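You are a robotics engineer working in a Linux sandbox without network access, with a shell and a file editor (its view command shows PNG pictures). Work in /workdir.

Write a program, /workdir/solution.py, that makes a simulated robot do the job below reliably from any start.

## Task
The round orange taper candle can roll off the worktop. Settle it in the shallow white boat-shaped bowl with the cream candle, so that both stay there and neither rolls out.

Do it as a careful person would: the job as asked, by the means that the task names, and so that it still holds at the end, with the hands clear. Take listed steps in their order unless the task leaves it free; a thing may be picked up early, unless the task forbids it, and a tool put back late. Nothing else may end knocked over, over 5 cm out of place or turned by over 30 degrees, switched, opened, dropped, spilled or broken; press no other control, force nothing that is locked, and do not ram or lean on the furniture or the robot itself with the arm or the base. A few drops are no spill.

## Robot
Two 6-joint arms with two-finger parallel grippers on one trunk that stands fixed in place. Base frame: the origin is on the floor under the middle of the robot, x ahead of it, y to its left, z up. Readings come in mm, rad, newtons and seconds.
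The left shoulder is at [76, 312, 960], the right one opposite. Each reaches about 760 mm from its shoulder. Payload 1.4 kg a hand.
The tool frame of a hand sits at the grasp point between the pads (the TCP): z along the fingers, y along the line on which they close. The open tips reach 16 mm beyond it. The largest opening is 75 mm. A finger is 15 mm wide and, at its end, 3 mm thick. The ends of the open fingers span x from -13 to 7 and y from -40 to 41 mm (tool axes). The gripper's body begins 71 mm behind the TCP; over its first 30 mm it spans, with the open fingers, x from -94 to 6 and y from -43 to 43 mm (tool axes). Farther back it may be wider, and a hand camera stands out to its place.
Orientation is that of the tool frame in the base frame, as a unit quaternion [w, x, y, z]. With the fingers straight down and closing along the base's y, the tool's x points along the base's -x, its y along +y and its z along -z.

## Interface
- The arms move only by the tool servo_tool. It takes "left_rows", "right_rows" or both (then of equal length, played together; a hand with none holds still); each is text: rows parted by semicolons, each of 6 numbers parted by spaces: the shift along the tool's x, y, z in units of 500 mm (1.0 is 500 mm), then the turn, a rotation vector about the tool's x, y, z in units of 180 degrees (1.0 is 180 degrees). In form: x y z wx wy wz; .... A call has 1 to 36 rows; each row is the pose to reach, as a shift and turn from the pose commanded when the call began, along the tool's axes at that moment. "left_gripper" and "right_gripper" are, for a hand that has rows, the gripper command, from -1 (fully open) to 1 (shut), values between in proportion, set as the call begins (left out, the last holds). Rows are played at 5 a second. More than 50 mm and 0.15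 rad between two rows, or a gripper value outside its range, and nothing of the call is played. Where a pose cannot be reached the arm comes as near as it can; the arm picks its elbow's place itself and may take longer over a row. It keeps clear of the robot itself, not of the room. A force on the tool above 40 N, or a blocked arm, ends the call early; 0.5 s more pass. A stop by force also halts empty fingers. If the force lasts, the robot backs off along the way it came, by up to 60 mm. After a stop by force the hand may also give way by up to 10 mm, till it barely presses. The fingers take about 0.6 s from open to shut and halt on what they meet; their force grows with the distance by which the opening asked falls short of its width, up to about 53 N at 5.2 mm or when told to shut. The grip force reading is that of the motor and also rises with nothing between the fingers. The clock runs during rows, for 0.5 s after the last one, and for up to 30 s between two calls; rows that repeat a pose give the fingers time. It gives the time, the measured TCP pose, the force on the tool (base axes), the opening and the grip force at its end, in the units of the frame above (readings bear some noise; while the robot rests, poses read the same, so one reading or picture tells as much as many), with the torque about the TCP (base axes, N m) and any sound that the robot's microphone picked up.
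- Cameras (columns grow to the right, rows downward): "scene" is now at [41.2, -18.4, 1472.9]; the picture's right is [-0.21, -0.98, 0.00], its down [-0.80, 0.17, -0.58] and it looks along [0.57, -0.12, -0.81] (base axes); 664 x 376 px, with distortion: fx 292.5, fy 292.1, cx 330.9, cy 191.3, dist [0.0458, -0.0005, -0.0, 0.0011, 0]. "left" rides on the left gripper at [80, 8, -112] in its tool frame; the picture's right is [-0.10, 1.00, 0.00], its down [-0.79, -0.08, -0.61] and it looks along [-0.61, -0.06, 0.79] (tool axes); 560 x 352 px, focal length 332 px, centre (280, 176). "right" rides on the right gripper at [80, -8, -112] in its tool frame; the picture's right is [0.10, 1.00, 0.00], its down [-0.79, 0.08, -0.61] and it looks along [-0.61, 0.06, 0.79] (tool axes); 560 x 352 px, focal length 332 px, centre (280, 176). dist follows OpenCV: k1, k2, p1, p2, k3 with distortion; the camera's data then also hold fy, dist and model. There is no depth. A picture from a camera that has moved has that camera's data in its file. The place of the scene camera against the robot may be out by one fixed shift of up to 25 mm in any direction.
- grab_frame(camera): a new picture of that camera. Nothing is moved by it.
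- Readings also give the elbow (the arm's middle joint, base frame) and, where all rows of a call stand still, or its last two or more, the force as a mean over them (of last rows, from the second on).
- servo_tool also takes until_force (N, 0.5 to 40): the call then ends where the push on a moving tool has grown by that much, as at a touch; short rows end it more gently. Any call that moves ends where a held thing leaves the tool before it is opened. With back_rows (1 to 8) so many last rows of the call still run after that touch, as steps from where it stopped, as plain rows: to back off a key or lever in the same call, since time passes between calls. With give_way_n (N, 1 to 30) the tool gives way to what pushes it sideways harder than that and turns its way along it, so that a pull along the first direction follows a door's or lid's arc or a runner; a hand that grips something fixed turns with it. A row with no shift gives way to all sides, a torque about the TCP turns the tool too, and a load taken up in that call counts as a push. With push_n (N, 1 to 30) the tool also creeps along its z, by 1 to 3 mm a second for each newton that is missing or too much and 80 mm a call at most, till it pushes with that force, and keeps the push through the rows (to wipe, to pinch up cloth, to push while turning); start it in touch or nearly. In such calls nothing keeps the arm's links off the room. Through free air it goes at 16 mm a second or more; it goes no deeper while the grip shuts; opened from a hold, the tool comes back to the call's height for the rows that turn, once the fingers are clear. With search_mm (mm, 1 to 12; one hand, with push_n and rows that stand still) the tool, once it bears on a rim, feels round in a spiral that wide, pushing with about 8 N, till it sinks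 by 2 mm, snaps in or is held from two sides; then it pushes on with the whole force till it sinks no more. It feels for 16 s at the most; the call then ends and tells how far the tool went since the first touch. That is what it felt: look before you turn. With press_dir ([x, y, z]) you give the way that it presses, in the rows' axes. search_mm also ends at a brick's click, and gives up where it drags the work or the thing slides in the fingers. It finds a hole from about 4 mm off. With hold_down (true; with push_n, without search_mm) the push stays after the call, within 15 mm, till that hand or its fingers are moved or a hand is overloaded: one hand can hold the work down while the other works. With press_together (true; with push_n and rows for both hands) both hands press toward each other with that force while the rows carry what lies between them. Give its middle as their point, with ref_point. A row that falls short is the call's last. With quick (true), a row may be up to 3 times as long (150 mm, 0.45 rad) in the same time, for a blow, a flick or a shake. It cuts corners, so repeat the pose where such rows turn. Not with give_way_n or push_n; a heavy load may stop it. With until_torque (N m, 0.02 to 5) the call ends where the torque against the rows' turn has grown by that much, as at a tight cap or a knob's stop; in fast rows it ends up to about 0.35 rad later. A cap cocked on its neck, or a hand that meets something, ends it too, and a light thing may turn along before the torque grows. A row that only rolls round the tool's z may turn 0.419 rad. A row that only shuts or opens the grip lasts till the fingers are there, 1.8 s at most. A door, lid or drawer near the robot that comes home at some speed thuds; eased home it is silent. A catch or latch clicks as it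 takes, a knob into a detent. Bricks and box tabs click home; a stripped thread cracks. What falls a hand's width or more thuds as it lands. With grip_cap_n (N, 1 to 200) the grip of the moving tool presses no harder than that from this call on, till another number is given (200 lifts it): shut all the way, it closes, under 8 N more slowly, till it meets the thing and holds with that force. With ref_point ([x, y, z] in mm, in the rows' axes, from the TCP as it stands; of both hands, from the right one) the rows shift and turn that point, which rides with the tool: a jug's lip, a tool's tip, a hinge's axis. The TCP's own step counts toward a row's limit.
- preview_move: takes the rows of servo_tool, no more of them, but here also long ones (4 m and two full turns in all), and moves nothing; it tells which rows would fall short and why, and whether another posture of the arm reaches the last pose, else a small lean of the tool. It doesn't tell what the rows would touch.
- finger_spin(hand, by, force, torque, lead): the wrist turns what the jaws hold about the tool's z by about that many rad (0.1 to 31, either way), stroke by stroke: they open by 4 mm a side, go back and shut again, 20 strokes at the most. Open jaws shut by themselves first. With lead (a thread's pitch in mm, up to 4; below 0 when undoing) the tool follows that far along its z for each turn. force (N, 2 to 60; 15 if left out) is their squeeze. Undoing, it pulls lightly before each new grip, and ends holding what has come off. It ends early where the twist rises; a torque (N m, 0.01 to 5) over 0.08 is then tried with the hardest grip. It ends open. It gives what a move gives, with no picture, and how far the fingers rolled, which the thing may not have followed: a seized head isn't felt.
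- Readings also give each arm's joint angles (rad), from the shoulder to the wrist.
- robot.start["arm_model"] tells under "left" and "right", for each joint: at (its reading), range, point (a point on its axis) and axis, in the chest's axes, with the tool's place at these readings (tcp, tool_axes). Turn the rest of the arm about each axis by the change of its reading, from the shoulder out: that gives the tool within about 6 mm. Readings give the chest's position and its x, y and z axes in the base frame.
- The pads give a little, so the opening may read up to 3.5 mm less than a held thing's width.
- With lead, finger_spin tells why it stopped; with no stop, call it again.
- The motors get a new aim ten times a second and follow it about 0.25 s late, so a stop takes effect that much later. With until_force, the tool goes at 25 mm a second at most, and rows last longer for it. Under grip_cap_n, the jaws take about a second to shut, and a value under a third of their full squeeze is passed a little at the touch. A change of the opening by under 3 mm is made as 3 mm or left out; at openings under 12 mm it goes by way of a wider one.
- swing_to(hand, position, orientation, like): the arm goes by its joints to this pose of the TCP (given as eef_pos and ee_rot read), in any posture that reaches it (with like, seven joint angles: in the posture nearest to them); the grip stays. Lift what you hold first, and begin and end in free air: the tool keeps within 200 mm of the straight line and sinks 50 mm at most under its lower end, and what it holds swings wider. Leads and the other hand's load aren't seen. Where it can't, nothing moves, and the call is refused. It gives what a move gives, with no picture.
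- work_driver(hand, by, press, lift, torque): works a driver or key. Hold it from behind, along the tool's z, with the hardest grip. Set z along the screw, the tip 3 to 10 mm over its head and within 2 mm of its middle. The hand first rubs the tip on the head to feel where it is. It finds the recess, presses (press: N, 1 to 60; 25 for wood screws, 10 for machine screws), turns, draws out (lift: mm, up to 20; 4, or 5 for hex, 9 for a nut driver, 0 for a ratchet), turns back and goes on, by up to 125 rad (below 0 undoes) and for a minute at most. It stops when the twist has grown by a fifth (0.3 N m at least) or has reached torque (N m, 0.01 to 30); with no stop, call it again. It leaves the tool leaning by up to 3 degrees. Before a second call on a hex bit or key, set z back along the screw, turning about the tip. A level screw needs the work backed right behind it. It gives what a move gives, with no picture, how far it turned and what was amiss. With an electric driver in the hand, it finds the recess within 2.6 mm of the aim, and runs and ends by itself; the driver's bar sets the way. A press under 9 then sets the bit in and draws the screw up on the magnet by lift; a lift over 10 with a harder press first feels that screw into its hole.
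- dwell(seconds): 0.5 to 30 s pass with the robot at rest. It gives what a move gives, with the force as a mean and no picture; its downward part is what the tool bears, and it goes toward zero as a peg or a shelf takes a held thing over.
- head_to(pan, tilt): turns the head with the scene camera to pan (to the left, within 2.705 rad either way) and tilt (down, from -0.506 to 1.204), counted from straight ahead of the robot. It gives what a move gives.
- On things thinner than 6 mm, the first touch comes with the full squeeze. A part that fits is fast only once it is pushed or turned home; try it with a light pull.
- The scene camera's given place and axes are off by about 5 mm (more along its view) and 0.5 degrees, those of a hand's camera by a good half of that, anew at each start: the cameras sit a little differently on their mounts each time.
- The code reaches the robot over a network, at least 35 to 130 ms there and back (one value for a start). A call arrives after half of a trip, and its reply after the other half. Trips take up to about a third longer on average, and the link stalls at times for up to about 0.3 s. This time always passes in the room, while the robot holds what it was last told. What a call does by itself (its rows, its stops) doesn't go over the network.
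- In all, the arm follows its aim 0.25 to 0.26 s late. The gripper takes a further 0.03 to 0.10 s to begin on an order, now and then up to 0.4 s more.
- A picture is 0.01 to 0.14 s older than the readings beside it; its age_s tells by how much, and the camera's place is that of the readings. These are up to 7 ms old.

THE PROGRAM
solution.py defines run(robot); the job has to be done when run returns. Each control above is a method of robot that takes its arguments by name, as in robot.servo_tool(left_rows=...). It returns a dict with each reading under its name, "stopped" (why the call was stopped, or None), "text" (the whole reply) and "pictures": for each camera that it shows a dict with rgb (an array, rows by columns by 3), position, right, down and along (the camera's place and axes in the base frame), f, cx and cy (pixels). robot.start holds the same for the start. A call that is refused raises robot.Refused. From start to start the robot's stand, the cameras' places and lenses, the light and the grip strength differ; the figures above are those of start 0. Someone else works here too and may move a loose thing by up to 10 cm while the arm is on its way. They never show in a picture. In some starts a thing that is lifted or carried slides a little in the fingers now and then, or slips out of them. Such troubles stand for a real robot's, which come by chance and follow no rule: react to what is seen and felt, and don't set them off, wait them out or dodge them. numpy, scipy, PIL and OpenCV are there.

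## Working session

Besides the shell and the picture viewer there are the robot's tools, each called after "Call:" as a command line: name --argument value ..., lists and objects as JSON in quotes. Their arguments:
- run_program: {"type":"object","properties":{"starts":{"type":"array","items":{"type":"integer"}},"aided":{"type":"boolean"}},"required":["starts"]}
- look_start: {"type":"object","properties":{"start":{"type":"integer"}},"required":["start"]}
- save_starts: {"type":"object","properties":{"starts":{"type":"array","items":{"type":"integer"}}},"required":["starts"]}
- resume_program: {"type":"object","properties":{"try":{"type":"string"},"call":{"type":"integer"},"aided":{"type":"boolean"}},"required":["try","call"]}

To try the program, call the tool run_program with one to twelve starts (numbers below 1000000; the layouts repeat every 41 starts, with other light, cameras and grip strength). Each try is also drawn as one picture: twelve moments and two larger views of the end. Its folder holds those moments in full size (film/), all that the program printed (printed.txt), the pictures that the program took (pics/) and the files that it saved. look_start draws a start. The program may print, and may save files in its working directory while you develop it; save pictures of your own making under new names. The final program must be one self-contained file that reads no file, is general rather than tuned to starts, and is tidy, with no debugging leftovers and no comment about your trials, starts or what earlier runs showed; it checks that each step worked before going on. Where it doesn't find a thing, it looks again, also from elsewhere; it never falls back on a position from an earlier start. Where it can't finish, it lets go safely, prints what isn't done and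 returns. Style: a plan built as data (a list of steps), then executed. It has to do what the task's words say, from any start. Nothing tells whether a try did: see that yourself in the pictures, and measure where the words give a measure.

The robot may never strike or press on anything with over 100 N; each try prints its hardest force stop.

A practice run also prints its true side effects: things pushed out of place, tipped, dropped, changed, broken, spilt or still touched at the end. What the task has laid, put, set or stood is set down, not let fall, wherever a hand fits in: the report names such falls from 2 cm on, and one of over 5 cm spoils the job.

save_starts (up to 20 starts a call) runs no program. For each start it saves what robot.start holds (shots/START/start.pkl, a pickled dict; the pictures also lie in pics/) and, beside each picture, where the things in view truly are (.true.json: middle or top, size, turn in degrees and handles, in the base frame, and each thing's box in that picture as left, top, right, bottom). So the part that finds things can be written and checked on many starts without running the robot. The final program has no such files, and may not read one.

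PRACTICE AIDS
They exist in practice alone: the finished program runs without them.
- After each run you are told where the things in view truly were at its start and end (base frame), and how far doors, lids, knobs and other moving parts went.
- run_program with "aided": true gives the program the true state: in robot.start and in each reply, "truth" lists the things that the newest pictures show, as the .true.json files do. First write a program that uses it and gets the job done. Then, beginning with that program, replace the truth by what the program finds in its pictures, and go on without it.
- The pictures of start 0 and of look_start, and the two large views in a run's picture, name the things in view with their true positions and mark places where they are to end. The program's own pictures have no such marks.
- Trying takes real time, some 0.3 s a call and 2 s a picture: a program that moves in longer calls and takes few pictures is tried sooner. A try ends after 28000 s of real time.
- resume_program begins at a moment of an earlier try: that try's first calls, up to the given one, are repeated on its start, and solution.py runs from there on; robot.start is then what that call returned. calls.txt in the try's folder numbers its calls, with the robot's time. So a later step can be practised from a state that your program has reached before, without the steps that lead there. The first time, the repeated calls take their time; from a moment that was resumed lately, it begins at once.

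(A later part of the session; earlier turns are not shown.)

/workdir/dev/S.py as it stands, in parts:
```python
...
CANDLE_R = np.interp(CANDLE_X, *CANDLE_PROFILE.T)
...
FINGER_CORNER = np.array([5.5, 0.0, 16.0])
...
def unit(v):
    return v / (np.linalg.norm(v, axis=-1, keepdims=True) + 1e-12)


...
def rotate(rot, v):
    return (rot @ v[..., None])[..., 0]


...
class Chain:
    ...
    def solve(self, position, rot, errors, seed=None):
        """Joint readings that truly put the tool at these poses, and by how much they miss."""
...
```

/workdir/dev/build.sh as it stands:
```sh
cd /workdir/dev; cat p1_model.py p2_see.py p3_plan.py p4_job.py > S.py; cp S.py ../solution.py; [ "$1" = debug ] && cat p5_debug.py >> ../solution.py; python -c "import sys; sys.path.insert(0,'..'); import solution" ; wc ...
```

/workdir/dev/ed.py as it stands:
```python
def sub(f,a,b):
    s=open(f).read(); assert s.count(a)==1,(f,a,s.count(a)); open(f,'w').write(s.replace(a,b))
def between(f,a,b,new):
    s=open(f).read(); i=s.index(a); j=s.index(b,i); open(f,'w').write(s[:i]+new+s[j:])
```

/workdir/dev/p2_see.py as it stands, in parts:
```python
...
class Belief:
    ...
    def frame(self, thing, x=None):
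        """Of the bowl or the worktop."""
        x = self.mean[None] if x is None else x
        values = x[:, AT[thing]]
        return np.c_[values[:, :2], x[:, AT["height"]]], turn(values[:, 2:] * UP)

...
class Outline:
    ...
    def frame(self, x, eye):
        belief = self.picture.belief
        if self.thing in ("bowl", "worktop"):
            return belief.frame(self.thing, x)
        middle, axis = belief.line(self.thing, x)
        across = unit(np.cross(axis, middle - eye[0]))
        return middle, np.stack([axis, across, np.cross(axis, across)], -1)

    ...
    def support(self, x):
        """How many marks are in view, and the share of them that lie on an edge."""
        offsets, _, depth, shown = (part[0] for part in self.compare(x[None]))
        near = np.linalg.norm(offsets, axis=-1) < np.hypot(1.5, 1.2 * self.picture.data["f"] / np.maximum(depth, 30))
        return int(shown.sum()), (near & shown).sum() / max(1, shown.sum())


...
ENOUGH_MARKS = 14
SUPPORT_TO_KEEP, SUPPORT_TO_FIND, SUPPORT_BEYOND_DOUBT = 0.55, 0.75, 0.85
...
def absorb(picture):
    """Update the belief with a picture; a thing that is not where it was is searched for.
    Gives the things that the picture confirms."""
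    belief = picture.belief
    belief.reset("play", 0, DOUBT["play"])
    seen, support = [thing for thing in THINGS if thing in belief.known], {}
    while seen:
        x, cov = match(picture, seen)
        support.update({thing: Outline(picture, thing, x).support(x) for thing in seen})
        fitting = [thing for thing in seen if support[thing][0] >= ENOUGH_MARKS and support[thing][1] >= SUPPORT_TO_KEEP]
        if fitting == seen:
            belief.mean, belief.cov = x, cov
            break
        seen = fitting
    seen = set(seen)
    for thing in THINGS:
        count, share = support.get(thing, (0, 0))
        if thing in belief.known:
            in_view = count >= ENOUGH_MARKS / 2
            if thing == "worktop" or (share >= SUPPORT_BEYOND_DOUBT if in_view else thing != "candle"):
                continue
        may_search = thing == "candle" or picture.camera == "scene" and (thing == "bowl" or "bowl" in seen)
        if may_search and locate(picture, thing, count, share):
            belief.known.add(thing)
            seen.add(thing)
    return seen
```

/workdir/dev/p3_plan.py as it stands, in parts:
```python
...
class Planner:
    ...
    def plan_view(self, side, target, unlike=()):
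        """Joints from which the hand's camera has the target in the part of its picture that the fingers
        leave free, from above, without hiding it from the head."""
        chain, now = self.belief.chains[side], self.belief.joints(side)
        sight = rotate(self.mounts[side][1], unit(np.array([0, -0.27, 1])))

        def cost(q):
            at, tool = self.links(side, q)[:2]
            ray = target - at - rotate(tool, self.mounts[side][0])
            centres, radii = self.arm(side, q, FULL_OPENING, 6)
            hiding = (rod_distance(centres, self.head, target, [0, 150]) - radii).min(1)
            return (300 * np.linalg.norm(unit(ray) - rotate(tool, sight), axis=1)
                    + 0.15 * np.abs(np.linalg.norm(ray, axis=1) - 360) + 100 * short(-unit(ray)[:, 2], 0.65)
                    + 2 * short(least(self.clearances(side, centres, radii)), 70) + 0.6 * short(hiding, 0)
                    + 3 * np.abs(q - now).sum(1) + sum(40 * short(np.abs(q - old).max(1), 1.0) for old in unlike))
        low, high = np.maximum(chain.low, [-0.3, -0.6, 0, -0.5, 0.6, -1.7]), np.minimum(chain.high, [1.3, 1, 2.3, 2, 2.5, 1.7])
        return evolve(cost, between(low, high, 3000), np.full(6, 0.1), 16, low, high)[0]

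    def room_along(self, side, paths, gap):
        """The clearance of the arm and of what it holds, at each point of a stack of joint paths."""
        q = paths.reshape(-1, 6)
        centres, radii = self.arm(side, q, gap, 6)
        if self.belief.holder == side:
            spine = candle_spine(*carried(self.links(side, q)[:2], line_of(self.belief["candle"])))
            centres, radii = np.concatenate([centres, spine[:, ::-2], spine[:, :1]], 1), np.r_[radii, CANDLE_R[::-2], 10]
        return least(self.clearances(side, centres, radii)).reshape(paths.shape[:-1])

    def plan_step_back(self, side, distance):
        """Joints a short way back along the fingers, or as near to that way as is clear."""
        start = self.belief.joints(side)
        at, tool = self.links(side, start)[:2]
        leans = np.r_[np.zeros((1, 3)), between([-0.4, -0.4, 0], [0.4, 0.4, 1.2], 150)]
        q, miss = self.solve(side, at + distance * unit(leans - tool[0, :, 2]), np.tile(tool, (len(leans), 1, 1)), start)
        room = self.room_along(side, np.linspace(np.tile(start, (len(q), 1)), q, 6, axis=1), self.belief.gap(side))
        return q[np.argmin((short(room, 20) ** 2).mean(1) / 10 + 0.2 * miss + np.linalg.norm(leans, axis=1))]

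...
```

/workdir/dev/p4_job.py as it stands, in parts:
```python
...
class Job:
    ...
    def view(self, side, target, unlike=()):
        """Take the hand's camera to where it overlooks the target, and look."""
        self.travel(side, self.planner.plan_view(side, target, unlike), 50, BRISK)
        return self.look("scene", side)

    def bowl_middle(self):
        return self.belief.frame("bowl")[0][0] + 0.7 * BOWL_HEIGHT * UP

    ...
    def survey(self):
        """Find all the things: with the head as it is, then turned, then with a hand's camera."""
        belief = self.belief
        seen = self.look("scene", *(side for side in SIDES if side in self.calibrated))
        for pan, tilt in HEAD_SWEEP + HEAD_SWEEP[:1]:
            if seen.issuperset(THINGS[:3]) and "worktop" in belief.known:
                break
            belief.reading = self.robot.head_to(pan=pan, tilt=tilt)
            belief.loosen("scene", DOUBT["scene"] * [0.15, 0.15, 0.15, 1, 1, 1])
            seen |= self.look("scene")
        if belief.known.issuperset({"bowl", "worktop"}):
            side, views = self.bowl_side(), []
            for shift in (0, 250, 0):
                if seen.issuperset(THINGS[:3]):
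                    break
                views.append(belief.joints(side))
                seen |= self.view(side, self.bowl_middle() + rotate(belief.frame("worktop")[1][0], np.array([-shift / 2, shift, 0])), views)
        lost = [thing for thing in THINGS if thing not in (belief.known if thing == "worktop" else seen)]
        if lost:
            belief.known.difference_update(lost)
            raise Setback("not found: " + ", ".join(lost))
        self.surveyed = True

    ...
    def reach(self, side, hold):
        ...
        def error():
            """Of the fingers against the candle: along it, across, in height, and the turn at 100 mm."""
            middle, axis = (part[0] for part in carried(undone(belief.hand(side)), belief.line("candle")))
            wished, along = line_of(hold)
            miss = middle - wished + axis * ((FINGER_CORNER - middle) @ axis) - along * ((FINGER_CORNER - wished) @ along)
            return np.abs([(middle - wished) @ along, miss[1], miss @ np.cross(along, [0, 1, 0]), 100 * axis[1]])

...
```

Call:
run_program --starts '[11,27,3,4,8,18]' --aided true

```text
start 11: the program ran to its end; ended at 204 s after 83 calls; force stops 0; side effects: none; picture: runs/009_start11/film.png
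truly, at the start (base frame, mm): taper candle middle [525.0, 99.0, 929.0], turned -90.0 degrees; boat-shaped fruit bowl middle [685.0, -158.0, 967.0], turned -128.0 degrees; taper candle middle [634.0, -180.0, 986.0], turned -85.0 degrees; right oven door middle [455.0, -681.0, 823.0], turned to 0.0 degrees (shut 0.0, open 105.0)
truly, at the end (base frame, mm): taper candle middle [710.0, -158.0, 973.0], turned -40.0 degrees; boat-shaped fruit bowl middle [685.0, -158.0, 967.0], turned -128.0 degrees; taper candle middle [634.0, -180.0, 986.0], turned -82.0 degrees
truly, parts that move: right oven door turns from 0 (shut) to 105 (open) degrees: 0 at the start, 0 to 0 on the way, 0 at the end; compact oven door turns from 0 (shut) to 105 (open) degrees: 0 at the start, 0 to 0 on the way, 0 at the end
. ]), 'F', [2.2, 0.2, 3.3], 'gap', 18.0) (0.0s)
   #29 scene t=177 bo:33/0.82 ca:14/0.86 cr!:6/1.00 wo:28/1.00 h [926.] bowl [ 683.8 -157.5   51.5] cand [ 715.1 -155.7  979.1 -114.4   -8.7] inbowl [  20.8  -23.4   53.1 -165.9   -8.7] hold [ 35.8  -1.1 -16.2  -0.  -38.3]  TRUE [715, -154, 980]-46/99 [685, -158, 967]-128/0 [634, -180, 986]-85/66
   #30 right t=177 bo:16/0.94 ca:26/1.00 cr:18/0.67 wo!:0/0.00 h [925.9] bowl [ 684.8 -156.7   51.7] cand [ 714.1 -154.9  980.5 -114.1   -8.8] inbowl [  19.5  -21.8   54.6 -165.8   -8.8] hold [ 34.4  -0.9 -15.8   0.2 -38.1]  TRUE [716, -154, 980]-46/99 [685, -158, 967]-128/0 [634, -180, 986]-85/66
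release right
open_up right
    set_fingers (('right', 32.0), 32.0, 0.0) (0.0s)
withdraw right
    send (3, 'err', array([ 0.2,  0.3, -2.6]), 'F', [-3.3, -0.7, -0.5], 'gap', 32.0) (0.0s)
    send (3, 'err', array([ 0.7,  0.2, -1.7]), 'F', [2.8, 0.6, 1.5], 'gap', 32.0) (0.0s)
    send (3, 'err', array([-0.1, -0. , -2.7]), 'F', [5.3, 2.5, 0.3], 'gap', 32.0) (0.0s)
    send (3, 'err', array([ 0.2,  0.1, -2.8]), 'F', [-0.3, -0.9, -0.9], 'gap', 32.0) (0.0s)
    send (15, 'err', array([-1.3, -0. , -0.8]), 'F', [7.1, 1.9, 1.2], 'gap', 32.0) (0.0s)
stand_by right
    plan_route [10. 28. 51. 65. 65. 65. 65. 61. 54. 46. 41. 39. 43. 53. 65. 65.] (1.9s)
    send (18, 'err', array([-1.8, -0.6,  4.2]), 'F', [1.4, 1.2, 1.6], 'gap', 32.0) (0.0s)
survey
   #31 scene t=198 bo:62/0.90 ca:64/0.95 cr:42/0.93 wo:39/1.00 h [925.8] bowl [ 686.2 -155.7   51.6] cand [ 709.3 -159.   973.1 -115.7   -8.7] inbowl [  11.7  -20.1   47.4 -167.3   -8.7]   TRUE [710, -158, 973]-40/96 [685, -158, 967]-128/0 [634, -180, 986]-82/65
   #32 right t=198 bo:59/0.95 ca:64/1.00 cr:46/0.91 wo:20/1.00 h [926.] bowl [ 686.1 -155.8   51.7] cand [ 708.6 -158.6  973.9 -118.5   -6.9] inbowl [  11.8  -19.4   47.8 -170.1   -6.9]   TRUE [710, -158, 973]-40/96 [685, -158, 967]-128/0 [634, -180, 986]-82/65
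stays_at_rest
   #33 scene t=203 bo:62/0.95 ca:64/0.95 cr:42/0.93 wo:39/0.97 h [926.] bowl [ 686.2 -155.8   51.6] cand [ 709.1 -157.9  973.9 -118.4   -6.8] inbowl [  12.5  -19.3   47.8 -170.1   -6.8]   TRUE [710, -158, 973]-40/96 [685, -158, 967]-128/0 [634, -180, 986]-82/65
   #34 right t=203 bo:59/0.98 ca:64/1.00 cr:46/0.78 wo:20/0.90 h [926.2] bowl [ 686.  -155.8   51.5] cand [ 708.4 -158.6  974.1 -118.6   -6.9] inbowl [  11.7  -19.3   47.9 -170.1   -6.9]   TRUE [710, -158, 973]-40/96 [685, -158, 967]-128/0 [634, -180, 986]-82/65
Done: both candles lie at rest in the bowl.

start 27: the program ran to its end; ended at 202 s after 80 calls; force stops 0; side effects: none; picture: runs/009_start27/film.png
truly, at the start (base frame, mm): taper candle middle [525.0, 99.0, 929.0], turned -90.0 degrees; boat-shaped fruit bowl middle [685.0, -158.0, 967.0], turned -128.0 degrees; taper candle middle [634.0, -180.0, 986.0], turned -85.0 degrees; right oven door middle [455.0, -681.0, 823.0], turned to 0.0 degrees (shut 0.0, open 105.0)
truly, at the end (base frame, mm): taper candle middle [711.0, -156.0, 974.0], turned -147.0 degrees; boat-shaped fruit bowl middle [685.0, -158.0, 967.0], turned -128.0 degrees; taper candle middle [634.0, -180.0, 986.0], turned -84.0 degrees
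truly, parts that move: right oven door turns from 0 (shut) to 105 (open) degrees: 0 at the start, 0 to 0 on the way, 0 at the end
[-1.9, -0.2, 2.2], 'gap', 18.9) (0.0s)
    send (3, 'err', array([0.3, 0. , 1.4]), 'F', [-1.5, 0.7, 3.6], 'gap', 18.9) (0.0s)
    send (3, 'err', array([-0.4, -0.1,  1.8]), 'F', [-10.2, -2.3, 0.8], 'gap', 18.9) (0.0s)
   #29 scene t=180 bo:36/0.89 ca!:12/0.75 cr:16/1.00 wo:28/0.96 h [926.8] bowl [ 687.4 -151.7   51.4] cand [ 720.1 -152.   977.5 -117.1   -8.7] inbowl [  20.1  -25.8   50.7 -168.5   -8.7] hold [ 30.7   0.1  -7.   -0.1 -33.1]  TRUE [716, -157, 980]-103/98 [685, -158, 967]-128/0 [634, -180, 986]-85/66
   #30 right t=180 bo:17/0.88 ca:26/1.00 cr:22/0.59 wo!:0/0.00 h [927.] bowl [ 687.8 -151.6   51.5] cand [ 719.3 -152.1  981.3 -117.1   -8.3] inbowl [  19.2  -24.9   54.3 -168.5   -8.3] hold [ 30.4  -0.1  -7.    0.  -33.4]  TRUE [716, -157, 980]-103/98 [685, -158, 967]-128/0 [634, -180, 986]-85/66
release right
open_up right
    set_fingers (('right', 32.0), 32.1, 0.1) (0.0s)
withdraw right
    send (3, 'err', array([-0.2, -0.1, -6.2]), 'F', [-5.7, -1.5, -2.0], 'gap', 32.1) (0.0s)
    send (3, 'err', array([ 0.8,  0.3, -3.6]), 'F', [-4.4, -1.7, -2.0], 'gap', 32.1) (0.0s)
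    send (15, 'err', array([ 2.1, -1.9, -3.3]), 'F', [8.3, 1.9, 1.4], 'gap', 32.1) (0.0s)
stand_by right
    plan_route [19. 39. 59. 62. 60. 56. 52. 48. 43. 39. 43. 39. 41. 48. 57. 65.] (1.9s)
    send (16, 'err', array([-1.2,  1.7,  5.7]), 'F', [1.2, 1.9, 2.6], 'gap', 32.1) (0.0s)
survey
   #31 scene t=196 bo:62/0.95 ca:64/1.00 cr:41/1.00 wo:41/1.00 h [926.9] bowl [ 688.5 -151.9   51.4] cand [ 717.4 -152.2  973.6 -119.5   -7.9] inbowl [  17.8  -22.7   46.7 -170.9   -7.9]   TRUE [711, -156, 974]-147/98 [685, -158, 967]-128/0 [634, -180, 986]-84/66
   #32 right t=196 bo:55/0.93 ca:64/0.98 cr:47/0.81 wo:15/1.00 h [927.1] bowl [ 689.7 -151.8   51.4] cand [ 714.2 -152.7  975.7 -118.8   -8.5] inbowl [  14.6  -19.7   48.6 -170.1   -8.5]   TRUE [711, -156, 974]-147/98 [685, -158, 967]-128/0 [634, -180, 986]-84/66
stays_at_rest
   #33 scene t=201 bo:62/0.97 ca:64/1.00 cr:42/1.00 wo:41/1.00 h [927.] bowl [ 689.8 -151.7   51.4] cand [ 715.  -151.8  975.8 -118.9   -8.4] inbowl [  15.7  -19.8   48.7 -170.2   -8.4]   TRUE [711, -156, 974]-147/98 [685, -158, 967]-128/0 [634, -180, 986]-84/66
   #34 right t=201 bo:55/0.96 ca:64/1.00 cr:46/0.85 wo:15/1.00 h [927.2] bowl [ 689.8 -151.7   51.3] cand [ 714.  -152.5  975.9 -118.9   -8.4] inbowl [  14.5  -19.4   48.8 -170.2   -8.4]   TRUE [711, -156, 974]-147/98 [685, -158, 967]-128/0 [634, -180, 986]-84/66
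Done: both candles lie at rest in the bowl.

start 3: the program ran to its end; ended at 129 s after 54 calls; force stops 0; side effects: none; picture: runs/009_start3/film.png
truly, at the start (base frame, mm): taper candle middle [425.0, 149.0, 929.0], turned -90.0 degrees; boat-shaped fruit bowl middle [585.0, -108.0, 967.0], turned -128.0 degrees; taper candle middle [534.0, -130.0, 986.0], turned -85.0 degrees; right oven door middle [355.0, -631.0, 823.0], turned to 0.0 degrees (shut 0.0, open 105.0)
truly, at the end (base frame, mm): taper candle middle [597.0, -140.0, 977.0], turned 27.0 degrees; boat-shaped fruit bowl middle [585.0, -108.0, 967.0], turned -128.0 degrees; taper candle middle [534.0, -130.0, 986.0], turned -85.0 degrees
truly, parts that move: right oven door turns from 0 (shut) to 105 (open) degrees: 0 at the start, 0 to 0 on the way, 0 at the end; compact oven door turns from 0 (shut) to 105 (open) degrees: 0 at the start, 0 to 0 on the way, 0 at the end
0.6,  2.1,  1.5]), 'F', [-1.9, 0.9, 5.1], 'gap', 15.3) (0.0s)
    send (3, 'err', array([-0.8,  1.4,  0.5]), 'F', [-8.1, 0.6, 3.0], 'gap', 15.3) (0.0s)
   #17 scene t=107 bo:52/0.96 ca:54/1.00 cr:55/0.96 wo:37/1.00 h [927.2] bowl [ 586.1 -107.3   51.5] cand [ 598.4 -141.   982.9 -136.9    5.8] inbowl [-18.7 -30.6  55.7 171.6   5.8] hold [-21.3  -0.8  29.4  -0.8 -37.6]  TRUE [598, -139, 982]-42/85 [585, -108, 967]-128/0 [534, -130, 986]-85/66
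   #18 right t=107 bo:27/0.96 ca:30/1.00 cr:28/0.75 wo!:0/0.00 h [927.] bowl [ 586.3 -108.    51.6] cand [ 597.3 -141.7  983.7 -136.5    4.9] inbowl [-19.5 -29.5  56.7 171.9   4.9] hold [-20.3  -1.   28.5  -0.8 -36.8]  TRUE [598, -139, 982]-42/85 [585, -108, 967]-128/0 [534, -130, 986]-85/66
release right
open_up right
    set_fingers (('right', 32.0), 32.1, 0.0) (0.0s)
withdraw right
    send (3, 'err', array([ 0.1, -1.8, -4.9]), 'F', [-0.8, 0.4, -1.8], 'gap', 32.1) (0.0s)
    send (3, 'err', array([-0.3, -0.1, -3. ]), 'F', [4.4, 1.6, 1.3], 'gap', 32.1) (0.0s)
    send (3, 'err', array([-0.1, -0. , -1.2]), 'F', [-1.3, 1.2, -3.0], 'gap', 32.1) (0.0s)
    send (15, 'err', array([2.5, 0.2, 0.6]), 'F', [0.6, -0.5, -1.9], 'gap', 32.1) (0.0s)
stand_by right
    plan_route [15. 28. 40. 52. 63. 65. 62. 49. 41. 41. 48. 52. 58. 65. 65. 65.] (1.5s)
    send (16, 'err', array([-3.1,  3.8,  7.4]), 'F', [2.0, 0.2, 1.7], 'gap', 32.1) (0.0s)
survey
   #19 scene t=123 bo:54/0.94 ca:53/1.00 cr:47/0.98 wo:35/1.00 h [927.3] bowl [ 585.7 -112.2   51.3] cand [ 606.3 -146.   970.9 -127.3   14.2] inbowl [ -13.5  -37.2   43.6 -178.6   14.2]   TRUE [597, -140, 977]27/76 [585, -108, 967]-128/0 [534, -130, 986]-85/66
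   #20 right t=123 bo:55/0.96 ca:56/0.96 cr:50/0.88 wo:18/1.00 h [927.1] bowl [ 588.9 -112.4   51.2] cand [ 598.3 -146.6  979.  -126.4   13.6] inbowl [ -20.8  -28.7   51.9 -177.7   13.6]   TRUE [597, -140, 977]27/76 [585, -108, 967]-128/0 [534, -130, 986]-85/66
stays_at_rest
   #21 scene t=128 bo:53/0.96 ca:51/1.00 cr:43/0.98 wo:35/1.00 h [927.1] bowl [ 588.8 -112.5   51.2] cand [ 598.4 -146.5  979.4 -126.6   13.8] inbowl [ -20.5  -28.8   52.3 -177.7   13.8]   TRUE [597, -140, 977]27/76 [585, -108, 967]-128/0 [534, -130, 986]-85/66
   #22 right t=128 bo:54/0.96 ca:56/0.96 cr:49/0.92 wo:18/1.00 h [927.3] bowl [ 589.1 -112.7   51.1] cand [ 597.7 -146.3  980.1 -126.8   14. ] inbowl [ -20.7  -27.8   52.8 -177.9   14. ]   TRUE [597, -140, 977]27/76 [585, -108, 967]-128/0 [534, -130, 986]-85/66
Done: both candles lie at rest in the bowl.

start 4: the program ran to its end; ended at 117 s after 47 calls; force stops 0; side effects: none; picture: runs/009_start4/film.png
truly, at the start (base frame, mm): taper candle middle [475.0, 49.0, 929.0], turned -90.0 degrees; boat-shaped fruit bowl middle [635.0, -208.0, 967.0], turned -128.0 degrees; taper candle middle [584.0, -230.0, 986.0], turned -85.0 degrees; right oven door middle [405.0, -731.0, 823.0], turned to 0.0 degrees (shut 0.0, open 105.0)
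truly, at the end (base frame, mm): taper candle middle [657.0, -216.0, 972.0], turned -38.0 degrees; boat-shaped fruit bowl middle [636.0, -207.0, 967.0], turned -129.0 degrees; taper candle middle [584.0, -228.0, 986.0], turned -86.0 degrees
truly, parts that move: right oven door turns from 0 (shut) to 105 (open) degrees: 0 at the start, 0 to 0 on the way, 0 at the end
 ,  2.8]), 'F', [-8.1, -2.0, 0.5], 'gap', 17.9) (0.0s)
    send (3, 'err', array([1.3, 0.1, 6.3]), 'F', [-9.8, -2.6, -0.1], 'gap', 17.9) (0.0s)
    send (3, 'err', array([0.2, 0.4, 6.2]), 'F', [-5.3, -0.9, 4.4], 'gap', 17.9) (0.0s)
   #15 scene t=95 bo:40/0.93 ca:29/1.00 cr:39/0.95 wo:27/1.00 h [927.1] bowl [ 635.7 -206.2   51.5] cand [ 664.3 -219.5  980.1 -126.3   -6.2] inbowl [   7.4  -30.6   52.9 -177.8   -6.2] hold [ 36.1   0.  -16.5   1.  -38.2]  TRUE [665, -219, 978]-45/96 [636, -207, 967]-129/0 [584, -228, 986]-86/66
   #16 right t=95 bo:17/0.94 ca:25/1.00 cr:21/0.81 wo!:0/0.00 h [927.3] bowl [ 636.8 -205.8   51.4] cand [ 664.1 -219.2  980.7 -126.    -6. ] inbowl [   6.5  -29.7   53.4 -177.3   -6. ] hold [ 35.7   0.3 -16.    0.9 -38.3]  TRUE [665, -219, 978]-45/96 [636, -207, 967]-129/0 [584, -228, 986]-86/66
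release right
open_up right
    set_fingers (('right', 32.0), 31.7, 0.1) (0.0s)
withdraw right
    send (3, 'err', array([ 0.3, -0.2, -5. ]), 'F', [1.3, 0.9, -0.3], 'gap', 31.7) (0.0s)
    send (3, 'err', array([ 0.7,  0.4, -5. ]), 'F', [4.0, -0.3, -0.2], 'gap', 31.7) (0.0s)
    send (15, 'err', array([3.2, 0.2, 6.3]), 'F', [6.4, 0.8, 1.8], 'gap', 31.7) (0.0s)
stand_by right
    plan_route [23. 36. 53. 65. 64. 62. 58. 53. 47. 41. 42. 38. 40. 47. 57. 65.] (1.9s)
    send (16, 'err', array([-2.8,  1.3,  3.6]), 'F', [1.7, 1.9, 3.1], 'gap', 31.7) (0.0s)
survey
   #17 scene t=111 bo:80/0.99 ca:64/1.00 cr:42/0.98 wo:48/1.00 h [927.5] bowl [ 637.7 -205.9   51.1] cand [ 663.5 -218.5  970.5 -124.1   -4.4] inbowl [   6.4  -28.    43.1 -175.2   -4.4]   TRUE [657, -216, 972]-38/93 [636, -207, 967]-129/0 [584, -228, 986]-86/66
   #18 right t=111 bo:52/0.96 ca:58/1.00 cr:48/0.81 wo:24/1.00 h [927.7] bowl [ 639.6 -206.5   50.9] cand [ 660.  -217.1  974.7 -125.3   -3.2] inbowl [   4.6  -22.5   47.  -176.2   -3.2]   TRUE [657, -216, 972]-38/93 [636, -207, 967]-129/0 [584, -228, 986]-86/66
stays_at_rest
   #19 scene t=116 bo:80/0.99 ca:64/1.00 cr:42/1.00 wo:48/1.00 h [927.8] bowl [ 639.7 -206.4   50.9] cand [ 660.3 -217.   974.9 -125.4   -3.2] inbowl [   4.7  -22.7   47.1 -176.3   -3.2]   TRUE [657, -216, 972]-38/93 [636, -207, 967]-129/0 [584, -228, 986]-86/66
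   #20 right t=116 bo:52/0.98 ca:58/1.00 cr:48/0.81 wo:24/1.00 h [928.] bowl [ 639.7 -206.4   50.6] cand [ 659.8 -217.   975.3 -125.5   -3.1] inbowl [   4.5  -22.3   47.3 -176.1   -3.1]   TRUE [657, -216, 972]-38/93 [636, -207, 967]-129/0 [584, -228, 986]-86/66
Done: both candles lie at rest in the bowl.

start 8: the program ran to its end; ended at 115 s after 44 calls; force stops 0; side effects: none; picture: runs/009_start8/film.png
truly, at the start (base frame, mm): taper candle middle [475.0, 99.0, 929.0], turned -90.0 degrees; boat-shaped fruit bowl middle [635.0, -158.0, 967.0], turned -128.0 degrees; taper candle middle [584.0, -180.0, 986.0], turned -85.0 degrees; right oven door middle [405.0, -681.0, 823.0], turned to 0.0 degrees (shut 0.0, open 105.0)
truly, at the end (base frame, mm): taper candle middle [658.0, -163.0, 972.0], turned -37.0 degrees; boat-shaped fruit bowl middle [635.0, -158.0, 967.0], turned -128.0 degrees; taper candle middle [584.0, -180.0, 986.0], turned -83.0 degrees
truly, parts that move: right oven door turns from 0 (shut) to 105 (open) degrees: 0 at the start, 0 to 0 on the way, 0 at the end
. 14. 13. 12. 10.  9.  7.  6.  4.] (2.2s)
    send (10, 'err', array([ 1.2, -0.7,  6.3]), 'F', [-8.4, -2.3, 0.2], 'gap', 18.3) (0.0s)
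    send (3, 'err', array([-0.2,  0.3,  9.3]), 'F', [-7.3, -3.0, 0.4], 'gap', 18.3) (0.0s)
    send (3, 'err', array([ 0.8, -1.4,  4.5]), 'F', [-4.2, -2.1, 2.8], 'gap', 18.3) (0.0s)
   #15 scene t=95 bo:36/0.97 ca:14/1.00 cr:17/1.00 wo:25/1.00 h [926.7] bowl [ 635.8 -159.8   52.2] cand [ 658.4 -164.2  984.1 -122.     0.9] inbowl [  10.3  -20.6   57.4 -174.2    0.9] hold [ 26.3   0.5 -11.5   0.2 -39.1]  TRUE [659, -162, 981]-34/92 [635, -158, 967]-128/0 [584, -180, 986]-85/66
   #16 right t=95 bo!:18/0.56 ca:27/1.00 cr:19/0.74 wo!:0/0.00 h [926.6] bowl [ 636.  -159.6   52.3] cand [ 659.3 -163.9  983.3 -120.9   -0.7] inbowl [  10.8  -21.    56.6 -173.1   -0.7] hold [ 26.    0.6 -10.3   0.3 -37.1]  TRUE [660, -162, 981]-34/92 [635, -158, 967]-128/0 [584, -180, 986]-85/66
release right
open_up right
    set_fingers (('right', 32.0), 32.4, 0.1) (0.0s)
withdraw right
    send (3, 'err', array([ 0.7,  1.1, -7.5]), 'F', [-4.2, -1.9, -1.8], 'gap', 32.4) (0.0s)
    send (15, 'err', array([ 2.1,  0.7, -6.4]), 'F', [5.2, 1.2, 1.5], 'gap', 32.4) (0.0s)
stand_by right
    plan_route [23. 38. 50. 62. 65. 65. 65. 59. 48. 40. 43. 41. 42. 48. 57. 65.] (1.7s)
    send (17, 'err', array([-2.2,  3.6,  6.2]), 'F', [1.1, 2.6, 3.0], 'gap', 32.4) (0.0s)
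survey
   #17 scene t=110 bo:61/0.97 ca:64/0.98 cr:45/1.00 wo:37/1.00 h [926.6] bowl [ 636.7 -159.4   52.2] cand [ 658.1 -164.6  975.6 -123.4   -1.8] inbowl [   9.   -20.1   48.9 -175.6   -1.8]   TRUE [658, -163, 972]-37/94 [635, -158, 967]-128/0 [584, -180, 986]-83/66
   #18 right t=110 bo:56/0.98 ca:64/0.98 cr:46/0.74 wo:17/0.94 h [926.6] bowl [ 637.1 -158.7   52.3] cand [ 657.4 -166.9  974.5 -120.9   -4.2] inbowl [   6.   -21.1   48.  -173.1   -4.2]   TRUE [658, -163, 972]-37/94 [635, -158, 967]-128/0 [584, -180, 986]-83/66
stays_at_rest
   #19 scene t=114 bo:61/0.98 ca:64/0.97 cr:45/1.00 wo:38/1.00 h [926.5] bowl [ 637.2 -158.7   52.2] cand [ 658.2 -165.9  974.5 -120.8   -4.1] inbowl [   7.2  -21.1   48.  -173.    -4.1]   TRUE [658, -163, 972]-37/94 [635, -158, 967]-128/0 [584, -180, 986]-83/66
   #20 right t=114 bo:55/0.95 ca:64/1.00 cr:47/0.74 wo:17/0.94 h [926.8] bowl [ 637.1 -158.6   52.1] cand [ 657.5 -166.8  974.7 -120.9   -4.3] inbowl [   6.   -21.1   47.9 -173.    -4.3]   TRUE [658, -163, 972]-37/94 [635, -158, 967]-128/0 [584, -180, 986]-83/66
Done: both candles lie at rest in the bowl.

start 18: the program ran to its end; ended at 124 s after 49 calls; force stops 0; side effects: none; picture: runs/009_start18/film.png
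truly, at the start (base frame, mm): taper candle middle [525.0, 49.0, 929.0], turned -90.0 degrees; boat-shaped fruit bowl middle [685.0, -208.0, 967.0], turned -128.0 degrees; taper candle middle [634.0, -230.0, 986.0], turned -85.0 degrees
truly, at the end (base frame, mm): taper candle middle [709.0, -210.0, 973.0], turned -34.0 degrees; boat-shaped fruit bowl middle [685.0, -207.0, 967.0], turned -129.0 degrees; taper candle middle [634.0, -228.0, 986.0], turned -86.0 degrees
]), 'F', [-4.0, -2.2, -1.9], 'gap', 17.9) (0.0s)
    send (3, 'err', array([-1. ,  0.4, -2.7]), 'F', [5.1, -0.2, 0.9], 'gap', 17.9) (0.0s)
    send (3, 'err', array([ 0.3,  0.4, -2.6]), 'F', [0.2, 0.7, -0.9], 'gap', 17.9) (0.0s)
   #17 scene t=101 bo:34/0.85 ca!:11/0.73 cr!:6/1.00 wo:25/1.00 h [927.2] bowl [ 686.8 -205.2   51.5] cand [ 706.6 -203.9  979.2 -121.2   -3. ] inbowl [  13.4  -14.7   52.1 -172.7   -3. ] hold [ 28.    0.6 -14.    0.3 -39.9]  TRUE [708, -207, 975]-39/94 [685, -207, 967]-129/0 [634, -228, 986]-86/66
   #18 right t=101 bo:18/0.89 ca:27/1.00 cr:18/1.00 wo!:0/0.00 h [927.1] bowl [ 687.2 -204.8   51.4] cand [ 708.2 -202.3  978.8 -120.7   -3.3] inbowl [  15.1  -14.9   51.7 -172.1   -3.3] hold [ 26.8   0.6 -12.4   0.4 -39.3]  TRUE [708, -207, 975]-39/94 [685, -207, 967]-129/0 [634, -228, 986]-86/66
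release right
open_up right
    set_fingers (('right', 32.0), 32.0, 0.1) (0.0s)
withdraw right
    send (3, 'err', array([ 1. ,  1.1, -1.7]), 'F', [8.7, 1.5, 1.0], 'gap', 32.0) (0.0s)
    send (3, 'err', array([-0. , -0. ,  0.9]), 'F', [5.9, -0.2, 1.0], 'gap', 32.0) (0.0s)
    send (15, 'err', array([3.2, 0.3, 7.2]), 'F', [7.3, 1.5, 1.8], 'gap', 32.0) (0.0s)
stand_by right
    plan_route [23. 36. 46. 58. 65. 65. 63. 54. 45. 37. 40. 38. 41. 47. 57. 65.] (1.7s)
    send (16, 'err', array([-0.8,  0.4,  4.2]), 'F', [2.9, -0.1, 3.0], 'gap', 32.0) (0.0s)
survey
   #19 scene t=116 bo:74/0.92 ca:64/1.00 cr:42/0.81 wo:48/0.98 h [927.1] bowl [ 687.  -203.5   51.2] cand [ 707.7 -206.   977.2 -122.6   -2.4] inbowl [  11.   -17.7   50.1 -173.8   -2.4]   TRUE [709, -210, 973]-34/94 [685, -207, 967]-129/0 [634, -228, 986]-86/66
   #20 right t=116 bo:53/0.94 ca:60/1.00 cr:47/0.79 wo:23/1.00 h [927.4] bowl [ 686.8 -203.1   50.7] cand [ 709.  -206.9  975.7 -120.7   -3.4] inbowl [  11.1  -19.6   48.3 -171.4   -3.4]   TRUE [709, -210, 973]-34/94 [685, -207, 967]-129/0 [634, -228, 986]-86/66
stays_at_rest
   #21 scene t=122 bo:76/0.93 ca:64/1.00 cr:42/0.81 wo:48/0.98 h [927.4] bowl [ 686.8 -203.    50.7] cand [ 709.3 -206.8  975.5 -120.9   -3.5] inbowl [  11.3  -19.8   48.1 -171.6   -3.5]   TRUE [709, -210, 973]-34/94 [685, -207, 967]-129/0 [634, -228, 986]-86/66
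   #22 right t=122 bo:54/0.94 ca:60/1.00 cr:47/0.85 wo:23/1.00 h [927.6] bowl [ 686.7 -202.9   50.5] cand [ 709.1 -207.   975.6 -120.7   -3.6] inbowl [  11.1  -19.8   48.  -171.2   -3.6]   TRUE [709, -210, 973]-34/94 [685, -207, 967]-129/0 [634, -228, 986]-86/66
Done: both candles lie at rest in the bowl.
```

```bash
cd /workdir/runs; ls; for r in 009_*; do echo "== $r"; grep -E "^(Setback|Not done|Done|Traceback|reach|lower|calibrate)" $r/printed.txt | cut -c1-150; grep -E "plan_bowl|plan_shift|plan_spot" $r/printed.txt | cut -c1-230; done
```

```text
003_start1
004_start0
005_start1
006_start1
007_start1
007_start2
007_start5
008_start0
008_start11
008_start2
008_start5
009_start11
009_start18
009_start27
009_start3
009_start4
009_start8
== 009_start11
calibrate right
reach right [-58.6   0.   59.6   0.  -40. ]
lower_onto_worktop right [ 75.  283.2   3.5]
reach right [ 34.5   0.  -16.1   0.  -37.5]
lower_into_bowl right [  18.3  -20.4   52.2 -166.4   -8.9   42.4]
Done: both candles lie at rest in the bowl.
    plan_bowl (('right', True), array([-45. ,   0. ,  48.2,   0. , -40. ]), array([ -13.7,  -22.6,   58.1, -197.5,   -3.8,    0.9]), np.float64(20.4), 'J', array([ 0.1,  0. , -0. , -1. , -0.4, -1.8])) (14.9s)
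    plan_bowl (('right', False), array([ 28.6,   0. ,  -7.8,   0. , -32.3]), array([  27.2,  -17.3,   54. , -162.2,  -13.3,   43.4]), np.float64(0.3), 'J', array([ 0.1,  0. , -0. , -1. , -0.4, -1.8])) (10.2s)
    plan_spot [ 75.  283.2 201.6] (1.1s)
    plan_shift ('right', array([-58.6,   0. ,  59.6,   0. , -40. ]), np.float64(2.8)) (2.0s)
    plan_shift ('left', array([-60.1,   0. ,  57.6,   0. , -38.1]), np.float64(2.8)) (1.9s)
    plan_bowl (('right', True), array([ 34.5,   0. , -16.1,   0. , -37.5]), array([  18.3,  -20.4,   52.2, -166.4,   -8.9,   42.4]), np.float64(0.4), 'J', array([ 0.1, -0.2, -0.3, -0.7, -0.2, -1.9])) (13.5s)
== 009_start18
calibrate right
reach right [ 29.7   0.  -14.5   0.  -40. ]
lower_into_bowl right [  16.3  -17.    53.9 -171.1   -4.9   40.7]
Done: both candles lie at rest in the bowl.
    plan_bowl (('right', True), array([ 29.7,   0. , -14.5,   0. , -40. ]), array([  16.3,  -17. ,   53.9, -171.1,   -4.9,   40.7]), np.float64(7.0), 'J', array([-0.1, -0.1, -0.1, -1.4,  0.3,  3.9])) (15.3s)
== 009_start27
calibrate right
reach right [-56.7   0.   58.    0.  -40. ]
lower_onto_worktop right [ 75.  286.1  -2.8]
reach right [ 29.6   0.   -8.9   0.  -32.9]
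lower_into_bowl right [  19.1  -23.    50.  -168.7   -9.    41.2]
Done: both candles lie at rest in the bowl.
    plan_bowl (('right', True), array([-26.4,   0. ,  32.2,   0. , -39.6]), array([ -17.4,  -33.3,   61.4, -195.3,   -4.8,   10. ]), np.float64(17.6), 'J', array([-0. ,  0.3,  0.2,  3.4, -1.7,  3.9])) (14.7s)
    plan_bowl (('right', False), array([ 26.2,   0. ,  -4.6,   0. , -29.5]), array([  23.3,  -21.8,   50.6, -166.4,  -11.1,   41.1]), np.float64(-0.1), 'J', array([-0. ,  0.3,  0.2,  3.4, -1.7,  3.9])) (9.7s)
    plan_spot [  75.   286.1 -158.5] (1.0s)
    plan_shift ('right', array([-56.7,   0. ,  58. ,   0. , -40. ]), np.float64(2.7)) (1.6s)
    plan_shift ('left', array([-56.8,   0. ,  58. ,   0. , -39.9]), np.float64(2.7)) (1.6s)
    plan_bowl (('right', True), array([ 29.6,   0. ,  -8.9,   0. , -32.9]), array([  19.1,  -23. ,   50. , -168.7,   -9. ,   41.2]), np.float64(-0.0), 'J', array([ 0.2,  0.2,  0.1,  3.8, -1.3,  4.2])) (14.1s)
== 009_start3
calibrate right
reach right [-19.3   0.   26.6   0.  -40. ]
lower_into_bowl right [-20.  -30.9  54.7 169.2   3.7  15. ]
Done: both candles lie at rest in the bowl.
    plan_bowl (('right', True), array([-19.3,   0. ,  26.6,   0. , -40. ]), array([-20. , -30.9,  54.7, 169.2,   3.7,  15. ]), np.float64(10.0), 'J', array([-0. ,  0.1,  0. , -2.5,  0.5,  0.6])) (15.3s)
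== 009_start4
calibrate right
reach right [ 35.9   0.  -17.9   0.  -38.2]
lower_into_bowl right [   8.7  -28.1   47.2 -178.    -6.5   32.4]
Done: both candles lie at rest in the bowl.
    plan_bowl (('right', True), array([ 35.9,   0. , -17.9,   0. , -38.2]), array([   8.7,  -28.1,   47.2, -178. ,   -6.5,   32.4]), np.float64(-0.1), 'J', array([-0.1,  0. ,  0. , -1.9, -2.6,  7.4])) (14.5s)
== 009_start8
calibrate right
reach right [ 28.    0.  -13.1   0.  -40. ]
lower_into_bowl right [   7.7  -18.    54.1 -174.7    1.6   38.5]
Done: both candles lie at rest in the bowl.
    plan_bowl (('right', True), array([ 28. ,   0. , -13.1,   0. , -40. ]), array([   7.7,  -18. ,   54.1, -174.7,    1.6,   38.5]), np.float64(7.1), 'J', array([-0.1,  0. ,  0.1, -5. , -0.6,  2.7])) (15.1s)
```

View /workdir/runs/009_start3/film.png

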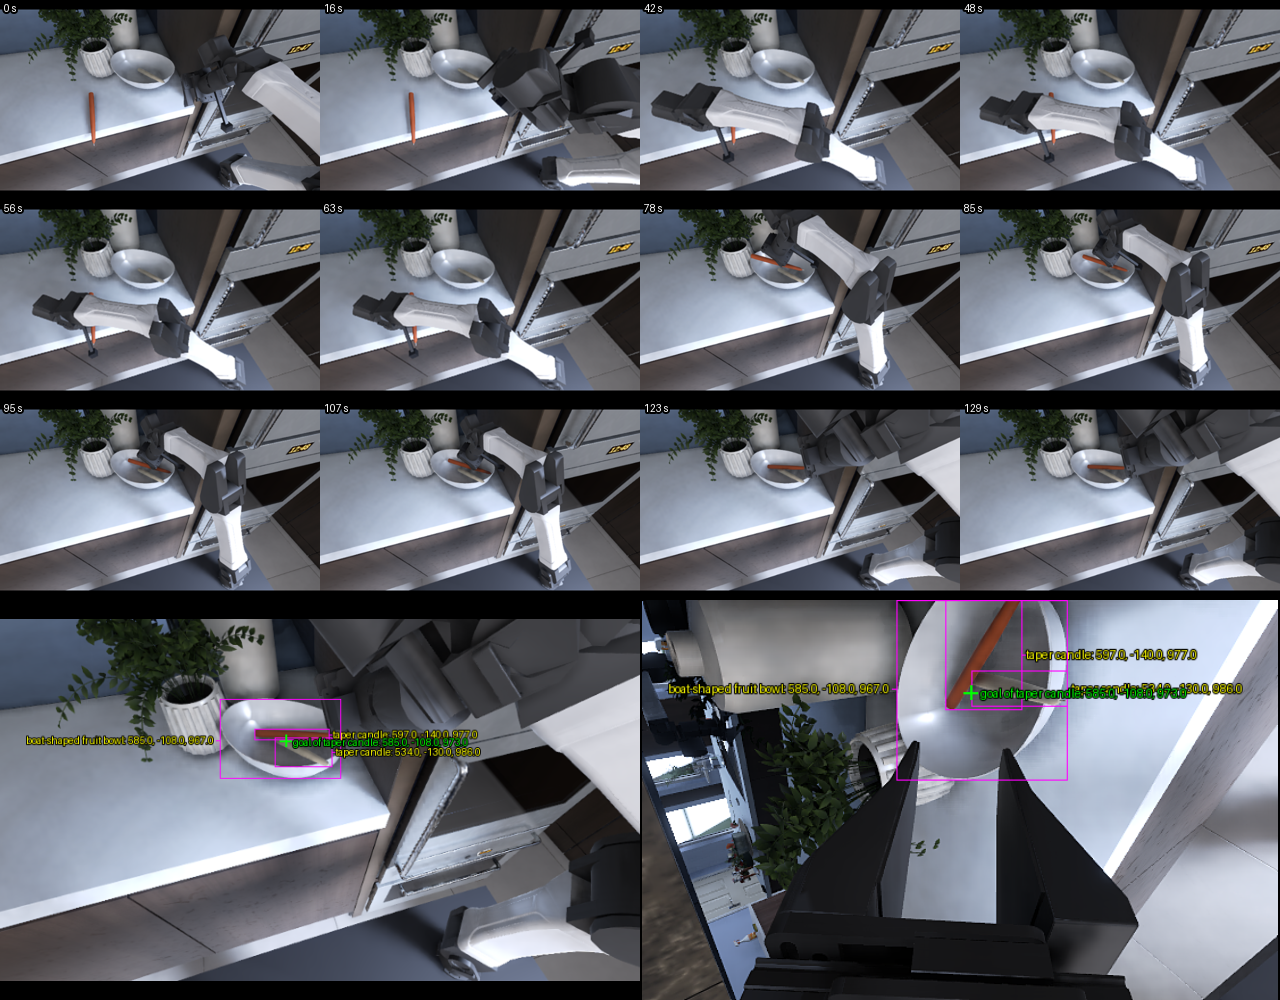

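```bash
cd /workdir/dev && python - <<'E'
from ed import *
sub('p2_see.py','''        fitting = [thing for thing in seen if support[thing][0] >= ENOUGH_MARKS and support[thing][1] >= SUPPORT_TO_KEEP]
''','''        fitting = [thing for thing in seen
                   if support[thing][0] >= ENOUGH_MARKS and support[thing][1] >= SUPPORT_TO_KEEP]
''')
sub('p3_plan.py','''        low, high = np.maximum(chain.low, [-0.3, -0.6, 0, -0.5, 0.6, -1.7]), np.minimum(chain.high, [1.3, 1, 2.3, 2, 2.5, 1.7])
''','''        low = np.maximum(chain.low, [-0.3, -0.6, 0, -0.5, 0.6, -1.7])
        high = np.minimum(chain.high, [1.3, 1, 2.3, 2, 2.5, 1.7])
''')
sub('p3_plan.py','''            centres, radii = np.concatenate([centres, spine[:, ::-2], spine[:, :1]], 1), np.r_[radii, CANDLE_R[::-2], 10]
''','''            some = [0, *range(1, len(CANDLE_R), 2)]
            centres, radii = np.concatenate([centres, spine[:, some]], 1), np.r_[radii, CANDLE_R[some]]
''')
sub('p3_plan.py','''        q, miss = self.solve(side, at + distance * unit(leans - tool[0, :, 2]), np.tile(tool, (len(leans), 1, 1)), start)
''','''        ends = at + distance * unit(leans - tool[0, :, 2])
        q, miss = self.solve(side, ends, np.tile(tool, (len(ends), 1, 1)), start)
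''')
sub('p4_job.py','''            for shift in (0, 250, 0):
''','''            for shift in np.array([[0, 0, 0], [-125, 250, 0], [0, 0, 0]]):
''')
sub('p4_job.py','''                seen |= self.view(side, self.bowl_middle() + rotate(belief.frame("worktop")[1][0], np.array([-shift / 2, shift, 0])), views)
''','''                seen |= self.view(side, self.bowl_middle() + belief.frame("worktop")[1][0] @ shift, views)
''')
sub('p4_job.py','''            miss = middle - wished + axis * ((FINGER_CORNER - middle) @ axis) - along * ((FINGER_CORNER - wished) @ along)
''','''            miss = (middle + axis * ((FINGER_CORNER - middle) @ axis)
                    - wished - along * ((FINGER_CORNER - wished) @ along))
''')
E
sh build.sh debug; awk 'length>120{print FILENAME": "FNR": "length}' p[1-4]*.py; python -m pyflakes S.py 2>&1 | head
```

```text
1374 S.py
python3.13: No module named pyflakes
```

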